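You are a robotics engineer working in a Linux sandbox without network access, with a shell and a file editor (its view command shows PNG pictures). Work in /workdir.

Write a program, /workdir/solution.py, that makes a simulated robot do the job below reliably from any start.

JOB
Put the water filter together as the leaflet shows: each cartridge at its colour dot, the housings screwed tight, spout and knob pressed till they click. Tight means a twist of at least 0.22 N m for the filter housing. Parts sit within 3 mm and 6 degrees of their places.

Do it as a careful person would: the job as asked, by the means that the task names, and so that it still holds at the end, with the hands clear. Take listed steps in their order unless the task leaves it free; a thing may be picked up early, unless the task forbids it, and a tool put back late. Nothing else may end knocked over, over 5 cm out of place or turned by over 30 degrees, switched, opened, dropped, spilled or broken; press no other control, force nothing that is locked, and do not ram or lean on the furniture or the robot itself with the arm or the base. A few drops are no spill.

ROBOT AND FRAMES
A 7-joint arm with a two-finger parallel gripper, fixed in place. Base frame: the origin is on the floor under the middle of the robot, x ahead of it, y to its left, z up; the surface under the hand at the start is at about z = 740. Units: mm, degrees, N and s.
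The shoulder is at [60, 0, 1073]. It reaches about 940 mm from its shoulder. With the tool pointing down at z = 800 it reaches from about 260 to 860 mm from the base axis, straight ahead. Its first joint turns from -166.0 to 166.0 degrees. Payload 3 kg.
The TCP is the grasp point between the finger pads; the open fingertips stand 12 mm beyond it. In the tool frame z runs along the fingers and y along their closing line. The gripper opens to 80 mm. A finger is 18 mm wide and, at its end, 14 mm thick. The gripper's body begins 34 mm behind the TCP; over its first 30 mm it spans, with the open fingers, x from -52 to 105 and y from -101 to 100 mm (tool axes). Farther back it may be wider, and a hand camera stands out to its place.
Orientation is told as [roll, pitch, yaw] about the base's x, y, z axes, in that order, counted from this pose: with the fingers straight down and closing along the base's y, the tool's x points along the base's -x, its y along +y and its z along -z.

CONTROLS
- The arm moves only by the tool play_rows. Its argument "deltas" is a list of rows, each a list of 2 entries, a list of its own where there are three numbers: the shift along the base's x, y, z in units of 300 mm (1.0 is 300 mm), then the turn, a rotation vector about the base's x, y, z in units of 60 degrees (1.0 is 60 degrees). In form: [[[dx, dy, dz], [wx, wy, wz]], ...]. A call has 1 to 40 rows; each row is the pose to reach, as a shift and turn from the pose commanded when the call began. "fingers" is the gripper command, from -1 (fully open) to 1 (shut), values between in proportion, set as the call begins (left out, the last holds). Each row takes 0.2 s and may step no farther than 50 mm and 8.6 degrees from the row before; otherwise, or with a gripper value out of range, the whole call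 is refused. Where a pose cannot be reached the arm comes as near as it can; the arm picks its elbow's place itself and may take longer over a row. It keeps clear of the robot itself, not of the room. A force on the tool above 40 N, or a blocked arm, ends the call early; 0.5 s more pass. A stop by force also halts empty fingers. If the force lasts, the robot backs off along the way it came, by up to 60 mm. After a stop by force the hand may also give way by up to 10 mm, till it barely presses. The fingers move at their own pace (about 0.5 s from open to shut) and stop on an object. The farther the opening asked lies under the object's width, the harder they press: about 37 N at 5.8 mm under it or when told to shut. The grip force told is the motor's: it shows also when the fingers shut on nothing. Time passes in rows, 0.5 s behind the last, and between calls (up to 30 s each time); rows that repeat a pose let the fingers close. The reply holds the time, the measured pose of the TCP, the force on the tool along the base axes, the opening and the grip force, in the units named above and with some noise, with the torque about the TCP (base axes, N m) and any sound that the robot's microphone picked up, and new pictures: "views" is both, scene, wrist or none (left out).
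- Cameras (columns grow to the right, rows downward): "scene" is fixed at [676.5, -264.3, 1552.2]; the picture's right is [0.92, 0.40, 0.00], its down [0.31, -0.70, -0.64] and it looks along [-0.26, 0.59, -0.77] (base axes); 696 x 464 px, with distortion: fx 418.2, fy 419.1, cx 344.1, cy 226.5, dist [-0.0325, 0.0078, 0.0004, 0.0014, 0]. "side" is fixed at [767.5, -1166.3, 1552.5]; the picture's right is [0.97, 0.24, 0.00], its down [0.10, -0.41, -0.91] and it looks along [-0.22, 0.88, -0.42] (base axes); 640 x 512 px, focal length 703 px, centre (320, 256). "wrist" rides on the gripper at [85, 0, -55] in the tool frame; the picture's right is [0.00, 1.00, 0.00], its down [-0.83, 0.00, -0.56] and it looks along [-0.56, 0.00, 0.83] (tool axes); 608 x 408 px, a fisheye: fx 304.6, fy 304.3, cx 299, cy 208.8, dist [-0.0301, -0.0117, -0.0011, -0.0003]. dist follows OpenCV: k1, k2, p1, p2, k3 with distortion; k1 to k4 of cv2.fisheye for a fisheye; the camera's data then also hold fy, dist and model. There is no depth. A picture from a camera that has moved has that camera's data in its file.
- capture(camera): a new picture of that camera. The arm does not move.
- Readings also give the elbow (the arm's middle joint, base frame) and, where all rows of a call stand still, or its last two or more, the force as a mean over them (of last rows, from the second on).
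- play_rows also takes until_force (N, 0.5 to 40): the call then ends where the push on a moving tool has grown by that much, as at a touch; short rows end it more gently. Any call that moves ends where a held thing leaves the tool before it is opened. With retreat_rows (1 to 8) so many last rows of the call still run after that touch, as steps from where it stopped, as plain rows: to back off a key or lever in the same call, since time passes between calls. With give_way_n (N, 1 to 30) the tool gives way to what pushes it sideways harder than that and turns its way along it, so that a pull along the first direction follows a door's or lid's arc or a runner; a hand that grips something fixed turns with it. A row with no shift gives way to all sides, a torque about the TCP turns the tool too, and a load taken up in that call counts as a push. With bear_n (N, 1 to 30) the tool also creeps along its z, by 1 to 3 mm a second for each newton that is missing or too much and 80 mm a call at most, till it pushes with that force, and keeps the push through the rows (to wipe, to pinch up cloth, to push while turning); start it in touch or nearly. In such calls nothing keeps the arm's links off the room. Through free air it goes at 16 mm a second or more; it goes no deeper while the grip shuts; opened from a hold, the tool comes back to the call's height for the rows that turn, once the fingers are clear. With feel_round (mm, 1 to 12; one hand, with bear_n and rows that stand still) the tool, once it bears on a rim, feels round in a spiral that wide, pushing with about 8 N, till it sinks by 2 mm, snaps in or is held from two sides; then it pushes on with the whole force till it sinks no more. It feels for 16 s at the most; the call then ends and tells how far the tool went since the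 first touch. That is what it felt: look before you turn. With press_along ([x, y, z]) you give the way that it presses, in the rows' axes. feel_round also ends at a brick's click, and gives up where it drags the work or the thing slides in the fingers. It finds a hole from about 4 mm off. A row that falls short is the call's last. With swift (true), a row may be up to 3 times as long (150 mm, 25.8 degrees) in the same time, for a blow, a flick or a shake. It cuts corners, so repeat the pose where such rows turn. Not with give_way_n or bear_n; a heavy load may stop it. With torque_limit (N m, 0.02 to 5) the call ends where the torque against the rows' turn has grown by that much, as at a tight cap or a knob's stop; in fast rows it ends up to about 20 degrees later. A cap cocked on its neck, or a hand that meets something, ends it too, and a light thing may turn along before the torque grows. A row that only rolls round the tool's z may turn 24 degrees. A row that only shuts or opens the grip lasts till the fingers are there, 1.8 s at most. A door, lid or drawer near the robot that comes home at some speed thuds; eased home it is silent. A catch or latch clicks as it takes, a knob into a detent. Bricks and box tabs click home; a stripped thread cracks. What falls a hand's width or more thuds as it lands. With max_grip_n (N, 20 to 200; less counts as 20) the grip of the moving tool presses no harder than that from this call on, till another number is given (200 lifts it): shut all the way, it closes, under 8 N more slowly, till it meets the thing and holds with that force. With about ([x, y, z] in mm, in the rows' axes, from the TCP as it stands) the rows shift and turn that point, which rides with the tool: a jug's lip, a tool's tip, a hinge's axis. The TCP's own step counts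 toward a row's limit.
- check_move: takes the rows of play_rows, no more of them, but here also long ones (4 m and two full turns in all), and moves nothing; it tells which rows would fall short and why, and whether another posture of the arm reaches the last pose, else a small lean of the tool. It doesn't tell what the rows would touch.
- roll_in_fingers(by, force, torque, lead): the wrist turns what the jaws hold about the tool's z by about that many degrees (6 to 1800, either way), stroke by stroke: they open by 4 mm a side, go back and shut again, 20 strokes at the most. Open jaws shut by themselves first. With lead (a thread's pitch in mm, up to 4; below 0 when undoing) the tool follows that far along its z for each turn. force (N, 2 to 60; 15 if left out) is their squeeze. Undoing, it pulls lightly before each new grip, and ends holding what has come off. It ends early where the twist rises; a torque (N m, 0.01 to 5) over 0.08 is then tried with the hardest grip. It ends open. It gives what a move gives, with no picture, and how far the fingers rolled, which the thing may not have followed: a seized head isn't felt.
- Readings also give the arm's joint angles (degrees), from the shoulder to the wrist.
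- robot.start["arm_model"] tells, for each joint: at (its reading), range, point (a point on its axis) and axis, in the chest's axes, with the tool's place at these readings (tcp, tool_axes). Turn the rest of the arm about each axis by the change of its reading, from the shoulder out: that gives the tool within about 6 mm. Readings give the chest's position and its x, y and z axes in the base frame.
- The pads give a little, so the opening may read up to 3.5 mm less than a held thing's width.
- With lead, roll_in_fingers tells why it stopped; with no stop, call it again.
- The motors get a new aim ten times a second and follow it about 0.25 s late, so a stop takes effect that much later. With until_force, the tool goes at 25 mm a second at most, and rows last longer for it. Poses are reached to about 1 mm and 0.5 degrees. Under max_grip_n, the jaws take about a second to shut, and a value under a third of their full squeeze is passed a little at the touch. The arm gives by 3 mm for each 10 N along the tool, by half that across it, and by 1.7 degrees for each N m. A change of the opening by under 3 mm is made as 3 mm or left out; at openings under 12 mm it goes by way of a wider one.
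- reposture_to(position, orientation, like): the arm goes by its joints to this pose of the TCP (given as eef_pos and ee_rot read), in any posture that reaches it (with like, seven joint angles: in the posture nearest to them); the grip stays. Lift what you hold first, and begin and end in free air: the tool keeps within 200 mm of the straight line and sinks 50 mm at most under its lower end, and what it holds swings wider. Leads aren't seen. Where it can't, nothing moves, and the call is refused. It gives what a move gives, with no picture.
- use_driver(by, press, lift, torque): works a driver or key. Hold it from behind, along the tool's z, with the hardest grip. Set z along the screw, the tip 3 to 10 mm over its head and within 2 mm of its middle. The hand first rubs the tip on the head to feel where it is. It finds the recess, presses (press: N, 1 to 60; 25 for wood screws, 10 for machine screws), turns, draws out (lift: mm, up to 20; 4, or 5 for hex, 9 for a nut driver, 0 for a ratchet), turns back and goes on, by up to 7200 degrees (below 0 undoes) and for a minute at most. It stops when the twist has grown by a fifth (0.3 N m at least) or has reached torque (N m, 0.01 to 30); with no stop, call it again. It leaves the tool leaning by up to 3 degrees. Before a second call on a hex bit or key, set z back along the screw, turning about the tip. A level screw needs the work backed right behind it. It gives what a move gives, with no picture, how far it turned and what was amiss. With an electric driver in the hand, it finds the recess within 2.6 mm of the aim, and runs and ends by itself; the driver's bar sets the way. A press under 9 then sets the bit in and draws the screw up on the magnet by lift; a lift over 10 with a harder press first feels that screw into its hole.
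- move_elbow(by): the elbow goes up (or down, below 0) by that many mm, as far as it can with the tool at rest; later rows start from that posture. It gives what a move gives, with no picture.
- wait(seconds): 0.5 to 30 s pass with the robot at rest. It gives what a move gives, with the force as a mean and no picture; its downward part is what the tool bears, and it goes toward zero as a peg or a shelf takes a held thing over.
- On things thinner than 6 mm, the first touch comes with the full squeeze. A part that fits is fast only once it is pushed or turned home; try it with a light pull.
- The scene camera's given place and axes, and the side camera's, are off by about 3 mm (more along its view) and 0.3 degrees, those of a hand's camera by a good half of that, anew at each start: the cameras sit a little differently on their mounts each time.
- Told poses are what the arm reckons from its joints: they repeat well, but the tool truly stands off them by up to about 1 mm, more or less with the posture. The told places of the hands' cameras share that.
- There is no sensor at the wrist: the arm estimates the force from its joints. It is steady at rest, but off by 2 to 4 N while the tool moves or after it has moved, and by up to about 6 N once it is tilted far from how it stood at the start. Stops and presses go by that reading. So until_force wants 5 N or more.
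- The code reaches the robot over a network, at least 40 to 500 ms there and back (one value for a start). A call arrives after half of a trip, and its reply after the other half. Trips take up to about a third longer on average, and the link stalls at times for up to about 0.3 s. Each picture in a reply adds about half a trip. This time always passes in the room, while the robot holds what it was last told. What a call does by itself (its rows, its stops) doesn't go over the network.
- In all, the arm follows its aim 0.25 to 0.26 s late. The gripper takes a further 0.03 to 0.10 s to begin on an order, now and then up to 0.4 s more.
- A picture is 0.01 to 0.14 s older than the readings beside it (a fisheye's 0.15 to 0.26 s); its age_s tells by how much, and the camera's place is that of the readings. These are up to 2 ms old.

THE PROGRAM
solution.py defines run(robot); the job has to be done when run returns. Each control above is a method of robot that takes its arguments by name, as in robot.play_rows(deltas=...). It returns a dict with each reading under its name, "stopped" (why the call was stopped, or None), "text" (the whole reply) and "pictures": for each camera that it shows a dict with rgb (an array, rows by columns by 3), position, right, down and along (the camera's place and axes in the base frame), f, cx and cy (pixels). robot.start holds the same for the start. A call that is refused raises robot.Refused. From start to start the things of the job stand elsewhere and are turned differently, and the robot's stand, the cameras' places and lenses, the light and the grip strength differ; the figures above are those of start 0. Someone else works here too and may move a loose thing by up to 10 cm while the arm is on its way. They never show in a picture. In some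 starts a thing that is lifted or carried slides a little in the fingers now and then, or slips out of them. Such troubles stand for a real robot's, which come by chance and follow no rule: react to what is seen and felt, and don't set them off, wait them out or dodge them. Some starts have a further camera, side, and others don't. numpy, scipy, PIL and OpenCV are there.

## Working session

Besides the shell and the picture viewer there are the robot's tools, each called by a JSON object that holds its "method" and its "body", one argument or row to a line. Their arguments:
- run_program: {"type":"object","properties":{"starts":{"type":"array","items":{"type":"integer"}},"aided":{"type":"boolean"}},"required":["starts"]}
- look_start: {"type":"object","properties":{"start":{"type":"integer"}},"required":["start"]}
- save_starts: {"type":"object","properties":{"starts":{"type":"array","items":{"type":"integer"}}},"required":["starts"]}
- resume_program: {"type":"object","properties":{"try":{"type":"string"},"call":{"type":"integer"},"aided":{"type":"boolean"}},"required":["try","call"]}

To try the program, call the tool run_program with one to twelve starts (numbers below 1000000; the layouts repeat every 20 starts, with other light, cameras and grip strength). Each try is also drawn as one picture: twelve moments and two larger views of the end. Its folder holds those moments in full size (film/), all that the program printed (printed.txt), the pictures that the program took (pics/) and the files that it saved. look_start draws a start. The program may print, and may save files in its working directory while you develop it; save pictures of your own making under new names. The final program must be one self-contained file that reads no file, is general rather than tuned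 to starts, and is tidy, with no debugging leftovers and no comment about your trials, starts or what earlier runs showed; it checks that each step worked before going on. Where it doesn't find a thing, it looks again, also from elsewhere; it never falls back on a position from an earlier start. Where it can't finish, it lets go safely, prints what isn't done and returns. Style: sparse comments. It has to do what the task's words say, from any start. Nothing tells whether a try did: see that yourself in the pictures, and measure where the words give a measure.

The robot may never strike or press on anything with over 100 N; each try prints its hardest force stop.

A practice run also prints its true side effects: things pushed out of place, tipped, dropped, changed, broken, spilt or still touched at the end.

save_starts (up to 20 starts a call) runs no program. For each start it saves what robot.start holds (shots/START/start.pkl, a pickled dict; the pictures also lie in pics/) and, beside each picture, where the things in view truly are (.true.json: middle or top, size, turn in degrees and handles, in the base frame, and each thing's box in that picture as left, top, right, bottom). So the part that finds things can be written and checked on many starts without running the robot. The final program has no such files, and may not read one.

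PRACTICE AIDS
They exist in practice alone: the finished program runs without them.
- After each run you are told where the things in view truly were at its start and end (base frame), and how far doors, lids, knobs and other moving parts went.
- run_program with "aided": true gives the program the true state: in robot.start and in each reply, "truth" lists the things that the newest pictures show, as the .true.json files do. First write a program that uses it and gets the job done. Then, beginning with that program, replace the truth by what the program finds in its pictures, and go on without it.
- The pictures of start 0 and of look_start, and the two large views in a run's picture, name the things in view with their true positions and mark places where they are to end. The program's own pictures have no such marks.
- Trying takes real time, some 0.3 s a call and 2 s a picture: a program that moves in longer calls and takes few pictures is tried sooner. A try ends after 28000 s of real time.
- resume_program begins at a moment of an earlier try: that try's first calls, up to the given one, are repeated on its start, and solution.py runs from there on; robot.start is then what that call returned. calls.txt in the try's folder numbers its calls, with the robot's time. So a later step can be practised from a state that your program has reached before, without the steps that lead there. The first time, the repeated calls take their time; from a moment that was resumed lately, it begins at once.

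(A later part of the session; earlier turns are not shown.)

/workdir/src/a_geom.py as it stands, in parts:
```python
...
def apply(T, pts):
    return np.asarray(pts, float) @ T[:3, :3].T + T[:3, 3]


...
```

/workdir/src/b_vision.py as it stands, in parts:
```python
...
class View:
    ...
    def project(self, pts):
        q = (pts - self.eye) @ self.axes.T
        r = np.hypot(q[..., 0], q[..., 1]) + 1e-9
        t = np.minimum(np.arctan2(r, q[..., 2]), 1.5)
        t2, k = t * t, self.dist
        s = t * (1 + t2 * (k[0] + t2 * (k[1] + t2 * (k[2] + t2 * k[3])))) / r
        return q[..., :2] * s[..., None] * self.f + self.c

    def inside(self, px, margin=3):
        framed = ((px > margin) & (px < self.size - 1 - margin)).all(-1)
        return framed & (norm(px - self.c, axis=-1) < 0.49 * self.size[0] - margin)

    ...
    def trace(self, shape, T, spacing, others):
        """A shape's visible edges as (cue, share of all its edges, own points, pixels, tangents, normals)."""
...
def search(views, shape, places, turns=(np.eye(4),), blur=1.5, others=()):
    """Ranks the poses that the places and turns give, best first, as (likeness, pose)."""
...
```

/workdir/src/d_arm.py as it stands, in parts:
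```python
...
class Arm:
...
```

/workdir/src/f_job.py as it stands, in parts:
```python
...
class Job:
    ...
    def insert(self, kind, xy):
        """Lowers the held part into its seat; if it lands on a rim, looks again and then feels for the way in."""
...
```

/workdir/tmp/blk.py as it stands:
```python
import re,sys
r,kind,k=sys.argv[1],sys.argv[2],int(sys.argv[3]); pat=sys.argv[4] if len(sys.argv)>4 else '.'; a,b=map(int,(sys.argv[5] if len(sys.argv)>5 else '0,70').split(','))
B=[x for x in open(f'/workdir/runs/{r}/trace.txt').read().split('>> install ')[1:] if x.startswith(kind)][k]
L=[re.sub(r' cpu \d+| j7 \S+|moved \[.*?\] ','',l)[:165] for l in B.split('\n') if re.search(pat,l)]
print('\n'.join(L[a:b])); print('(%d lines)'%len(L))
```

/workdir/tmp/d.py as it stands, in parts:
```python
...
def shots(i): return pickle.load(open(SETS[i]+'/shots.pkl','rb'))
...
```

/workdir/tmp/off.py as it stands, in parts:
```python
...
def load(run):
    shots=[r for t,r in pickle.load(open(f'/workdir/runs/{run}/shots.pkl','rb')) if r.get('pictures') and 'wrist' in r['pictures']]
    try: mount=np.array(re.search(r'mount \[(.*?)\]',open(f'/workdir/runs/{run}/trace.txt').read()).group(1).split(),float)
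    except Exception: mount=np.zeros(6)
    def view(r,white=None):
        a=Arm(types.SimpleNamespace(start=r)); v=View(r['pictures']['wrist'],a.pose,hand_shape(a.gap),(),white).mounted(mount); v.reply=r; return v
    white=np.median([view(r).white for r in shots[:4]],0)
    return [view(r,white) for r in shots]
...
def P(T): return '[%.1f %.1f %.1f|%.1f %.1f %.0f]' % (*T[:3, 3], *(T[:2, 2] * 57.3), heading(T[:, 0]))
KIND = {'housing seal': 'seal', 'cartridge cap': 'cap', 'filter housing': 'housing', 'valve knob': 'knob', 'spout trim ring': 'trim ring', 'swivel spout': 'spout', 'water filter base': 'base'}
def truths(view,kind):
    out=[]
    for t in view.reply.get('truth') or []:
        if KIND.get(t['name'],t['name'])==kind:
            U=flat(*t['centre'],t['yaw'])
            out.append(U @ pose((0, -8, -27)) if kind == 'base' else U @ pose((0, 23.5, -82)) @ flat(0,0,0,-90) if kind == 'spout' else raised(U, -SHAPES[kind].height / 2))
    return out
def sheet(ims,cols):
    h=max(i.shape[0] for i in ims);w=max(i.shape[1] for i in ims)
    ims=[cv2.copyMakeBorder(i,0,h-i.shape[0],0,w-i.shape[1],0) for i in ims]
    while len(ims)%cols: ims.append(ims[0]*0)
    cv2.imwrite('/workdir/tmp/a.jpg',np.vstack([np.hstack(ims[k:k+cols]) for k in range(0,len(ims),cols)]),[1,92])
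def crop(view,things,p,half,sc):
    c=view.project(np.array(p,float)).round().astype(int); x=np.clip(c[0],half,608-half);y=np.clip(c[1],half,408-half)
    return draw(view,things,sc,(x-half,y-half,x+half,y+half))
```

```bash
cd /workdir && python tmp/blk.py 027_start13 housing 1 "fit housing|!!|>> (take|bring|free|screw)|STOP|g0|FOUND hou" 0,30 | cut -c1-150;  python tmp/blk.py 027_start15 seal 2 "fit seal|!!|>> (take|bring|free|screw)|STOP|g0" 0,50 | cut -c1-150; python - <<'E'
import sys; sys.path.insert(0,'tmp')
from off import *
V=load('027_start12')
print([(i,P(truths(V[i],'base')[0])) for i in range(73,80) if truths(V[i],'base')])
E
```

```text
>> take housing
   fit housing [446.1 -392.1 744.0|0.0 0.0 0] sup 0.78 err [1.1, -0.1, 0.2] tilt 0
   fit housing [539.2 -392.5 743.9|0.0 0.0 0] sup 0.83 err [2.2, -0.5, 0.1] tilt 0
   fit housing [446.3 -392.7 744.4|0.0 0.0 0] sup 0.75 err [1.3, -0.7, 0.7] tilt 0
514 1109.2 6  g0 [446.2, -391.8, 852.5] [0.0, -0.3, -35.0] F [0.3, -0.1, 0.9] M 0.17 gap 54.1 33.7
>> bring housing (-35.0, 0.0)
516 1113.2 8   [446.3, -391.7, 965.5] [-0.2, -0.2, -35.0] F [-1.0, 1.5, -1.0] M 0.08 gap 39.0 0.1 STOP row 4: the held thing left the tool
!! trouble in bring the part slipped out of the fingers
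!! trouble in insert the part slipped out of the fingers
>> free_hand
519 1122.9 11 {'until': 8}  [445.7, -391.8, 879.2] [0.3, -0.1, -35.0] F [-0.3, -0.2, 1.7] M 0.15 gap 0.0 25.9 STOP row 11: touch
521 1125.7 17 {'until': 6}  [445.8, -391.8, 879.1] [-0.2, -0.2, -35.0] F [-1.3, 0.0, 2.1] M -0.07 gap 0.0 25.5 STOP row 5: touch
   fit housing [503.1 -108.2 772.8|0.3 0.5 168] sup 0.19 err [-22.9, -95.2, -0.9] tilt 0
   fit housing tray [446.6 -440.4 740.0|0.0 0.0 -179] sup 0.26 
   fit housing tray [446.5 -440.3 740.0|0.0 0.0 -179] sup 0.26 
   fit housing [445.0 -393.1 743.9|0.0 0.0 0] sup 0.83 err [1.0, -0.1, 0.2] tilt 0
   fit housing [538.8 -392.2 743.9|0.0 0.0 0] sup 0.64 err [1.8, -0.2, 0.1] tilt 0
   FOUND housing ['err [1.0, -0.1, 0.2] tilt 0', 'err [1.8, -0.2, 0.1] tilt 0']
>> take housing
   fit housing [445.3 -393.3 743.9|0.0 0.0 0] sup 0.78 err [1.3, -0.3, 0.2] tilt 0
   fit housing [539.2 -392.6 743.9|0.0 0.0 0] sup 0.83 err [2.2, -0.6, 0.1] tilt 0
   fit housing [445.4 -393.3 744.4|0.0 0.0 0] sup 0.76 err [1.4, -0.3, 0.7] tilt 0
548 1198.2 6  g0 [445.0, -392.6, 852.8] [-0.1, 0.3, -34.9] F [1.0, -0.7, 0.5] M 0.19 gap 54.1 34.6
549 1200.5 8   [446.3, -393.6, 879.0] [-0.2, 0.1, -34.9] F [-0.2, -0.1, 1.9] M 0.19 gap 0.0 25.1 STOP row 8: the held thing left the tool
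!! trouble in pick the part slipped out of the fingers
>> free_hand
   fit housing [503.4 -108.6 771.5|1.0 0.7 168] sup 0.21 err [-22.6, -95.6, -2.2] tilt 0
   fit housing tray [446.8 -440.2 740.0|0.0 0.0 -179] sup 0.26 
   fit housing tray [446.7 -440.2 740.0|0.0 0.0 1] sup 0.26 
   fit housing [433.7 -410.4 743.9|0.0 0.0 0] sup 0.88 err [0.7, -0.4, 0.1] tilt 0
(51 lines)
>> take seal
   fit seal [277.7 574.5 751.9|0.0 0.0 0] sup 0.91 err [-1.3, -0.5, -0.1] tilt 0
   fit seal [277.6 574.0 751.8|0.0 0.0 0] sup 0.87 err [-1.4, -1.0, -0.2] tilt 0
134 335.4 6  g0 [261.0, 553.8, 763.1] [-0.1, -0.2, 139.8] F [2.8, -1.2, -0.4] M 0.1 gap 4.5 33.8
>> bring seal (55.0, 0.0)
136 340.1 10   [260.5, 553.8, 990.2] [-0.2, -0.3, 139.8] F [1.2, -0.2, 0.5] M -0.08 gap 0.0 24.5 HEARD thud STOP row 9: the held thing left the tool
!! trouble in bring the part slipped out of the fingers
!! trouble in insert the part slipped out of the fingers
>> free_hand
   fit seal [447.2 254.8 766.6|0.2 -0.2 -131] sup 0.32 err [65.2, -60.2, -3.4] tilt 0
   fit seal [256.0 602.9 744.2|0.0 0.0 0] sup 0.78 err [0.0, 0.9, -10.8] tilt 5
   fit seal [381.1 315.5 770.0|0.0 0.0 0] sup 0.97 err [-0.9, 0.5, 0.0] tilt 0
   fit seal [314.8 376.3 770.0|0.0 0.0 0] sup 0.98 err [-1.2, -0.7, 0.0] tilt 0
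>> take seal
   fit seal [254.0 602.8 744.3|0.0 0.0 0] sup 0.79 err [-2.0, 0.8, -10.7] tilt 5
   fit seal [252.3 604.5 744.3|0.0 0.0 0] sup 0.40 err [-3.7, 2.5, -10.7] tilt 5
157 414.5 7 {'until': 8}  [235.3, 584.3, 768.7] [0.3, -0.1, 140.0] F [2.2, -0.4, 3.3] M 0.08 gap 16.1 0.1 STOP row 4: touch
158 415.9 6 {'until': 8}  [235.6, 585.0, 768.4] [-0.3, -0.3, 140.0] F [1.1, -1.7, 3.6] M 0.04 gap 16.1 0.1 STOP row 4: touch
!! trouble in take the hand met something on the way down
!! trouble in pick the hand met something on the way down
>> free_hand
   fit seal [440.5 247.8 766.5|0.2 0.1 -133] sup 0.10 err [58.5, -67.2, -3.5] tilt 0
   fit seal [256.3 602.5 744.2|0.0 0.0 0] sup 0.79 err [0.3, 0.5, -10.8] tilt 5
   fit seal [381.2 315.4 770.0|0.0 0.0 0] sup 1.00 err [-0.8, 0.4, 0.0] tilt 0
   fit seal [314.8 376.3 770.0|0.0 0.0 0] sup 0.99 err [-1.2, -0.7, 0.0] tilt 0
>> take seal
   fit seal [254.1 602.8 744.3|0.0 0.0 0] sup 0.84 err [-1.9, 0.8, -10.7] tilt 5
   fit seal [252.2 604.5 744.3|0.0 0.0 0] sup 0.41 err [-3.8, 2.5, -10.7] tilt 5
186 507.4 6  g0 [236.0, 584.6, 757.2] [-0.3, -0.3, 139.9] F [2.7, 1.6, 0.1] M 0.04 gap 4.7 33.9
>> bring seal (55.0, 0.0)
   fit seal [448.3 253.9 987.9|0.6 0.2 18] sup 0.10 err [1.3, -0.1, -9.1] tilt 5
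   fit seal [452.4 255.8 992.2|-10.4 -3.1 18] sup 0.36 err [5.4, 1.8, -4.8] tilt 5
!! trouble in bring the seal does not sit well in the fingers
!! trouble in insert the seal does not sit well in the fingers
>> free_hand
   fit seal [446.5 256.6 766.6|0.9 0.5 -131] sup 0.24 err [64.5, -58.4, -3.4] tilt 0
   fit seal [314.6 376.0 769.9|0.0 0.0 0] sup 0.93 err [-1.4, -1.0, -0.1] tilt 0
   fit seal [380.9 314.9 770.0|0.0 0.0 0] sup 0.99 err [-1.1, -0.1, -0.0] tilt 0
   fit seal [252.8 605.3 744.2|0.0 0.0 0] sup 0.67 err [-0.2, 1.3, -10.8] tilt 5
>> take seal
   fit seal [248.0 605.9 744.3|0.0 0.0 0] sup 0.40 err [-5.0, 1.9, -10.7] tilt 5
220 630.9 6  g0 [233.6, 584.7, 757.9] [-0.3, -0.3, 144.8] F [2.3, 0.6, 0.1] M 0.17 gap 4.7 33.7
>> bring seal (55.0, 0.0)
   fit seal [445.5 250.9 986.6|-0.0 -0.0 19] sup 0.07 err [0.5, -0.1, -8.4] tilt 1
   fit seal [444.5 251.2 993.8|-2.4 -0.3 20] sup 0.68 err [-0.5, 0.2, -1.2] tilt 1
   fit seal [446.3 253.2 819.4|0.5 0.5 17] sup 0.67 err [-1.7, 0.2, -0.6] tilt 2
   fit seal [446.4 253.1 819.3|0.5 0.5 17] sup 0.67 err [-1.6, 0.1, -0.7] tilt 2
230 657.4 7 {'until': 6}  [439.9, 277.3, 796.5] [0.5, 1.4, 17.2] F [2.6, 0.2, 1.3] M 0.2 gap 4.5 33.7 STOP row 5: touch
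252 693.6 16 {'until': 6}  [445.9, 253.3, 796.1] [-0.1, -0.1, 46.9] F [2.0, -1.7, 2.0] M 0.22 gap 50.4 0.1 STOP row 10: touch
   fit seal [447.5 252.6 770.0|-0.4 -1.1 -133] sup 0.64 err [-1.5, -0.4, 0.0] tilt 0
(50 lines)
[(73, '[485.2 228.6 740.0|0.0 0.0 -37]'), (74, '[485.2 229.6 740.0|0.0 0.0 -37]'), (75, '[484.2 228.6 740.0|0.0 0.0 -37]'), (76, '[450.1 253.7 740.0|0.0 0.0 -38]'), (77, '[450.1 253.7 740.0|0.0 0.0 -38]'), (78, '[450.1 253.7 740.0|0.0 0.0 -38]'), (79, '[450.1 253.7 740.0|0.0 0.0 -38]')]
```

```bash
cd /workdir && sed -n '243,252p' runs/027_start15/trace.txt | cut -c1-150; sed -n '235,243p;174,180p' runs/027_start19/trace.txt | cut -c1-150; sed -n '405,411p' runs/027_start6/trace.txt | cut -c1-150; sed -n '768,772p' runs/027_start15/trace.txt | cut -c1-150; python - <<'E'
import re,glob,collections
D=collections.defaultdict(list)
for f in glob.glob('/workdir/runs/02[67]*/trace.txt'):
    for b in open(f).read().split('>> take ')[1:]:
        m=re.search(r' g0 .*? gap (\S+)',b.split('>> ')[0])
        if m: D[b.split(' cpu')[0]].append(float(m[1]))
for k,v in D.items(): print(k,sorted(collections.Counter(v).items()))
E
```

```text
94 257.0 2   [372.6, 338.8, 800.1] [-0.1, -1.0, 22.4] F [1.9, -0.9, 2.3] M 0.13 gap 4.5 34.0 j7 34.3
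95 258.1 2   [371.6, 338.7, 800.2] [-0.1, -1.0, 22.4] F [2.1, -0.8, 2.4] M 0.05 gap 4.5 33.8 j7 34.4
96 259.3 2   [372.1, 337.6, 800.6] [-0.1, -1.0, 22.4] F [2.1, -0.4, 1.9] M 0.01 gap 4.5 34.1 j7 34.3
97 260.4 2   [371.7, 338.6, 800.4] [-0.1, -1.0, 22.4] F [1.8, -1.3, 1.9] M 0.02 gap 4.5 34.1 j7 34.4
98 262.5 7 {'until': 6}  [371.7, 338.6, 797.2] [-0.1, -1.0, 22.4] F [1.2, 0.4, 2.6] M 0.11 gap 4.5 33.9 j7 34.6
>> fasten seal (-35.0, 0.0) cpu 39
>> let_go cpu 39
99 263.5 3  g13.5 [371.9, 338.1, 797.2] [-0.1, -0.9, 21.9] F [1.8, -0.6, 1.9] M 0.04 gap 6.5 0.2 j7 35.0 STOP row 1: the force on the tool passed its 
>> seat_seal (-35.0, 0.0) cpu 39
>> push_down seal (-35.0, 0.0) cpu 39
64 187.2 7 {'bear_': 14}  [425.0, -58.3, 792.9] [0.1, -0.2, 1.4] F [-0.7, -1.5, 12.9] M -0.06 gap 49.7 0.0 j7 -51.8
65 189.3 7 {'bear_': 14}  [425.3, -58.2, 791.4] [0.1, -0.1, 1.4] F [-3.2, 1.4, 12.4] M -0.06 gap 49.7 0.1 j7 -52.3
66 191.4 7 {'bear_': 14}  [425.2, -58.3, 790.4] [0.2, -0.1, 1.4] F [-2.3, 0.7, 12.5] M -0.04 gap 49.7 0.0 j7 -52.6
67 193.6 7 {'bear_': 14}  [425.1, -58.4, 790.1] [0.2, -0.2, 1.4] F [-3.7, 1.6, 13.2] M -0.08 gap 49.7 0.0 j7 -52.8
68 195.7 7 {'bear_': 18}  [425.2, -58.3, 786.8] [0.1, -0.2, 1.4] F [-2.8, 1.2, 15.4] M -0.09 gap 49.7 0.0 j7 -53.8
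69 196.9 7 {'bear_': 18}  [425.1, -58.0, 786.4] [0.1, -0.1, 1.4] F [-0.4, 0.1, 2.0] M -0.11 gap 49.7 0.0 j7 -53.9 STOP row 3: the force on the tool pa
70 198.5 4 {'bear_': 1}  [425.2, -58.2, 787.0] [0.1, -0.1, 1.4] F [0.9, 0.3, 1.3] M -0.13 gap 49.7 0.1 j7 -53.8
   search base 0.81 [427.9 -182.8 740.0|0.0 0.0 -88]
   fit base [428.2 -182.8 740.0|0.0 0.0 -89] moved [-0.0 0.3 0.0|0.0 0.0 -1] sup 0.74 err [-0.8, -0.5, 0.0] tilt 0
90 251.9 3 {'until': 8}  [445.1, -129.8, 799.8] [0.3, -0.3, -44.1] F [-1.3, 0.4, 1.7] M -0.14 gap 4.7 27.4 j7 49.9
91 254.1 7 {'until': 6}  [445.8, -129.2, 796.6] [0.3, -0.3, -44.1] F [0.3, 0.2, 1.0] M -0.13 gap 4.7 27.5 j7 50.8
>> fasten seal (-35.0, 0.0) cpu 36
>> let_go cpu 36
92 255.1 3  g13.5 [445.8, -128.9, 796.5] [0.4, -0.2, -43.8] F [-0.8, -0.4, 1.3] M -0.16 gap 13.5 0.0 j7 50.5 STOP row 1: the force on the tool passed 
>> seat_seal (-35.0, 0.0) cpu 36
>> push_down seal (-35.0, 0.0) cpu 36
   fit seal [446.4 -47.3 819.5|0.3 0.0 27] moved [-0.2 -0.3 0.3|0.4 0.1 -0] sup 0.70 err [-1.6, -1.3, 2.5] tilt 1
   fit seal [447.1 -46.5 818.7|-1.2 -0.9 27] moved [-1.7 0.2 1.7|2.7 -0.1 0] sup 0.66 err [-0.9, -0.5, 1.7] tilt 1
   search base 0.84 [447.0 -81.9 740.0|0.0 0.0 -88]
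   fit base [448.1 -81.9 740.0|0.0 0.0 -88] moved [0.1 1.1 0.0|0.0 0.0 0] sup 0.87 err [-0.9, 0.3, 0.0] tilt 0
146 400.4 3 {'until': 8}  [460.2, -68.1, 796.2] [-0.7, 0.1, 26.9] F [-1.3, -1.1, 2.9] M -0.07 gap 4.3 33.4 j7 -23.0 STOP row 3: the force on the tool 
147 401.4 2 {'until': 8}  [459.3, -68.5, 796.0] [-0.2, 0.1, 26.9] F [-0.8, -0.8, 1.2] M -0.07 gap 4.3 33.0 j7 -24.2
148 402.4 2   [459.4, -68.5, 796.1] [-0.2, 0.1, 26.9] F [-0.8, -0.8, 1.1] M -0.07 gap 4.3 32.9 j7 -24.2
340 881.7 9  g3 [380.1, 314.7, 913.5] [-0.1, 0.0, 42.1] F [0.6, 0.1, 0.7] M 0.06 gap 3.1 0.0 j7 10.8
341 883.1 2 {'until': 8}  [380.9, 313.9, 900.3] [0.0, 0.0, 42.1] F [1.5, -1.7, 3.2] M 0.16 gap 3.1 0.1 j7 -1.6
342 886.6 14 {'until': 6}  [380.8, 313.6, 884.8] [0.0, 0.0, 42.0] F [0.6, -0.9, 0.9] M 0.19 gap 3.1 0.0 j7 -9.6
343 888.7 7 {'bear_': 6}  [381.2, 314.0, 882.0] [0.0, 0.1, 41.9] F [0.1, -2.5, 0.4] M 0.12 gap 3.1 0.1 j7 -10.8 STOP row 7: the force on the tool pass
344 890.8 7 {'bear_': 6}  [381.4, 314.1, 882.0] [0.0, 0.1, 41.9] F [-0.9, -3.7, 4.2] M 0.13 gap 3.2 0.0 j7 -10.9
seal [(4.3, 7), (4.4, 6), (4.5, 13), (4.6, 14), (4.7, 14), (4.8, 3), (5.8, 3)]
sediment cartridge [(35.6, 1), (35.7, 1), (35.8, 2), (35.9, 2), (36.0, 1), (36.1, 2), (36.2, 2), (36.3, 3), (36.4, 3)]
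carbon cartridge [(36.3, 1), (36.4, 3), (36.5, 2), (36.6, 2), (36.7, 4), (36.8, 3), (36.9, 1), (37.0, 2)]
mineral cartridge [(35.6, 1), (35.8, 1), (35.9, 1), (36.4, 2), (36.5, 1), (36.7, 2), (36.8, 3), (36.9, 2), (37.0, 3), (37.1, 1)]
cap [(42.1, 1), (42.2, 2), (42.3, 1), (42.4, 4), (42.5, 8), (42.6, 8), (42.7, 7), (42.8, 13), (42.9, 7)]
housing [(53.8, 1), (54.0, 2), (54.1, 8), (54.2, 1), (54.3, 2), (54.4, 5), (54.5, 17), (54.6, 8), (54.8, 1), (54.9, 4), (55.0, 5)]
knob [(25.0, 3), (25.1, 7), (25.2, 5), (25.4, 2)]
trim ring [(33.8, 1), (34.0, 1), (34.1, 1), (34.2, 1), (34.3, 4), (34.4, 3), (34.6, 3), (34.7, 2), (34.8, 2)]
spout [(9.8, 1), (9.9, 5), (10.0, 5), (10.1, 6)]
```

```bash
cd /workdir && cat > tmp/h5.py <<'E'
import re,glob,sys,pickle,numpy as np
sys.path.insert(0,'/workdir/tmp')
from off import *
NAME={v:k for k,v in KIND.items()}
def cases(run):
    """(kind, index of last look before grip, grip z, in-hand looks)"""
    t=open(f'/workdir/runs/{run}/trace.txt').read()
    for b in t.split('>> take ')[1:]:
        kind=b.split(' cpu')[0]
        b=re.split('>> (?:fasten|free_hand|install)',b)[0]
        if '>> bring' not in b: continue
        pre,post=b.split('>> bring',1)
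        g=re.search(r' g0 \[(.*?)\] \[(.*?)\]',pre)
        yield kind,int(re.findall(r'LOOK (\d+)',pre)[-1]),np.array(g[1].split(','),float),np.array(g[2].split(','),float),[int(x) for x in re.findall(r'LOOK (\d+)',post)]
def tool_of(p,r): return Arm(types.SimpleNamespace(start={'eef_pos':p,'ee_rot':r})).pose
def near(r,kind,p):
    c=[t for t in r['truth'] if t['name']==NAME.get(kind,kind)]
    return min(c,key=lambda t:norm(np.array(t['centre'])-p)) if c else None
if __name__=='__main__':
  for f in sorted(sum([glob.glob(f'/workdir/runs/{a}*') for a in sys.argv[1:]],[])):
    run=f.split('/')[-1]; S=[r for _,r in pickle.load(open(f+'/shots.pkl','rb'))]; out=[]
    for n,(kind,i,p,r,looks) in enumerate(cases(run)):
        t0=near(S[i],kind,p)
        if t0 is None: continue
        prev=apply(inv(tool_of(p,r)),t0['centre'])
        for j in looks[:2]:
            t=near(S[j],kind,np.array(S[j]['eef_pos']))
            if t is None: continue
            now=apply(inv(tool_of(S[j]['eef_pos'],S[j]['ee_rot'])),t['centre']); d=now-prev; prev=now
            if abs(d[2])>2.2 or norm(d[:2])>3.5 or t['tilt']>3: out.append(f"#{n} {kind.split()[0]} L{j} {d.round(0)} t{t['tilt']}")
    print(run,out)
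E
python tmp/h5.py 026 027 025; grep -n " g0 .*gap 5.8" runs/02[67]*/trace.txt | cut -c1-140
```

```text
025_start11 []
025_start17 []
026_start0 []
026_start1 []
026_start2 ['#2 seal L26 [ 0.  4. -1.] t2']
026_start3 []
026_start4 []
026_start5 []
027_start10 []
027_start12 ['#3 seal L36 [ 0. -0.  1.] t20', '#8 cap L64 [-1.  0.  3.] t0', '#11 housing L86 [-1. -2. -1.] t7', '#11 housing L87 [-0. -1.  0.] t6']
027_start13 []
027_start14 []
027_start15 ['#3 seal L43 [-4.  1.  1.] t5', '#4 seal L52 [-5.  2.  3.] t1']
027_start16 []
027_start18 ['#5 carbon L49 [-1.  0. 25.] t1']
027_start19 []
027_start6 []
027_start7 []
027_start8 ['#5 mineral L42 [-1.  0.  9.] t1']
027_start9 ['#0 seal L16 [-0. -2.  3.] t0']
runs/027_start6/trace.txt:312:116 301.0 6  g0 [394.8, 162.4, 763.5] [-0.4, -0.1, -4.7] F [0.1, 1.7, 0.5] M 0.25 gap 5.8 33.4 j7 63.3
runs/027_start6/trace.txt:390:139 381.0 6  g0 [393.7, 160.6, 762.4] [-0.1, 0.3, -5.0] F [0.9, -0.8, 2.7] M 0.21 gap 5.8 33.4 j7 66.9
runs/027_start6/trace.txt:549:216 583.1 6  g0 [480.4, 144.1, 763.4] [0.0, 0.0, -4.8] F [-0.6, 0.3, 0.9] M 0.21 gap 5.8 33.3 j7 44.5
```

```bash
cd /workdir/tmp && cat > t11.py <<'E'
from off import *
V=load('027_start6'); ims=[]
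c=[i for i,v in enumerate(V) if any(t['name']=='mineral cartridge' and t['tilt']>60 for t in v.reply['truth'])]
print(c[:40]); print([t for t in V[c[0]].reply['truth'] if 'cartridge' in t['name'] and 'cap' not in t['name']])
p=np.array([404,364,765.])
c=[i for i in c if V[i].inside(V[i].project(p),60)]
c=sorted(c[:60],key=lambda i:norm(V[i].eye-p)); seen=[]
for i in c:
    if all(norm(V[i].eye-V[j].eye)>60 for j in seen) and len(seen)<4: seen.append(i); ims.append(crop(V[i],[],p,130,2))
print(seen)
V=load('027_start16'); p=np.array([685,107,754.])
print([t for t in V[-1].reply['truth'] if 'swivel' in t['name']])
c=sorted([i for i in range(102,len(V)) if V[i].inside(V[i].project(p),60)],key=lambda i:norm(V[i].eye-p)); seen=[]
for i in c:
    if all(norm(V[i].eye-V[j].eye)>60 for j in seen) and len(seen)<2: seen.append(i); ims.append(crop(V[i],[],p,130,2))
print(seen); sheet(ims,3)
E
python t11.py
```

```text
[37, 38, 39, 40, 41, 42, 43, 44, 45, 46, 47, 48, 49, 50, 51, 52, 53, 54, 55, 56, 57, 58, 59, 60, 61, 62, 63, 64, 65, 66, 67, 68, 69, 70, 71, 72, 73, 74, 75, 76]
[{'name': 'sediment cartridge', 'centre': [502.0, 352.0, 766.0], 'size': [37.0, 37.0, 100.0], 'yaw': -6.0, 'tilt': 100, 'foot_top_z': [735.0, 797.0]}, {'name': 'carbon cartridge', 'centre': [311.0, 365.0, 766.0], 'size': [37.0, 37.0, 100.0], 'yaw': -5.0, 'tilt': 100, 'foot_top_z': [735.0, 797.0]}, {'name': 'mineral cartridge', 'centre': [403.0, 363.0, 765.0], 'size': [37.0, 37.0, 100.0], 'yaw': -3.0, 'tilt': 99, 'foot_top_z': [735.0, 796.0]}]
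[40, 45, 46, 84]
[{'name': 'swivel spout', 'centre': [685.0, 107.0, 754.0], 'size': [26.0, 73.0, 164.0], 'yaw': -35.0, 'tilt': 89, 'foot_top_z': [732.0, 776.0]}]
[262, 128]
```

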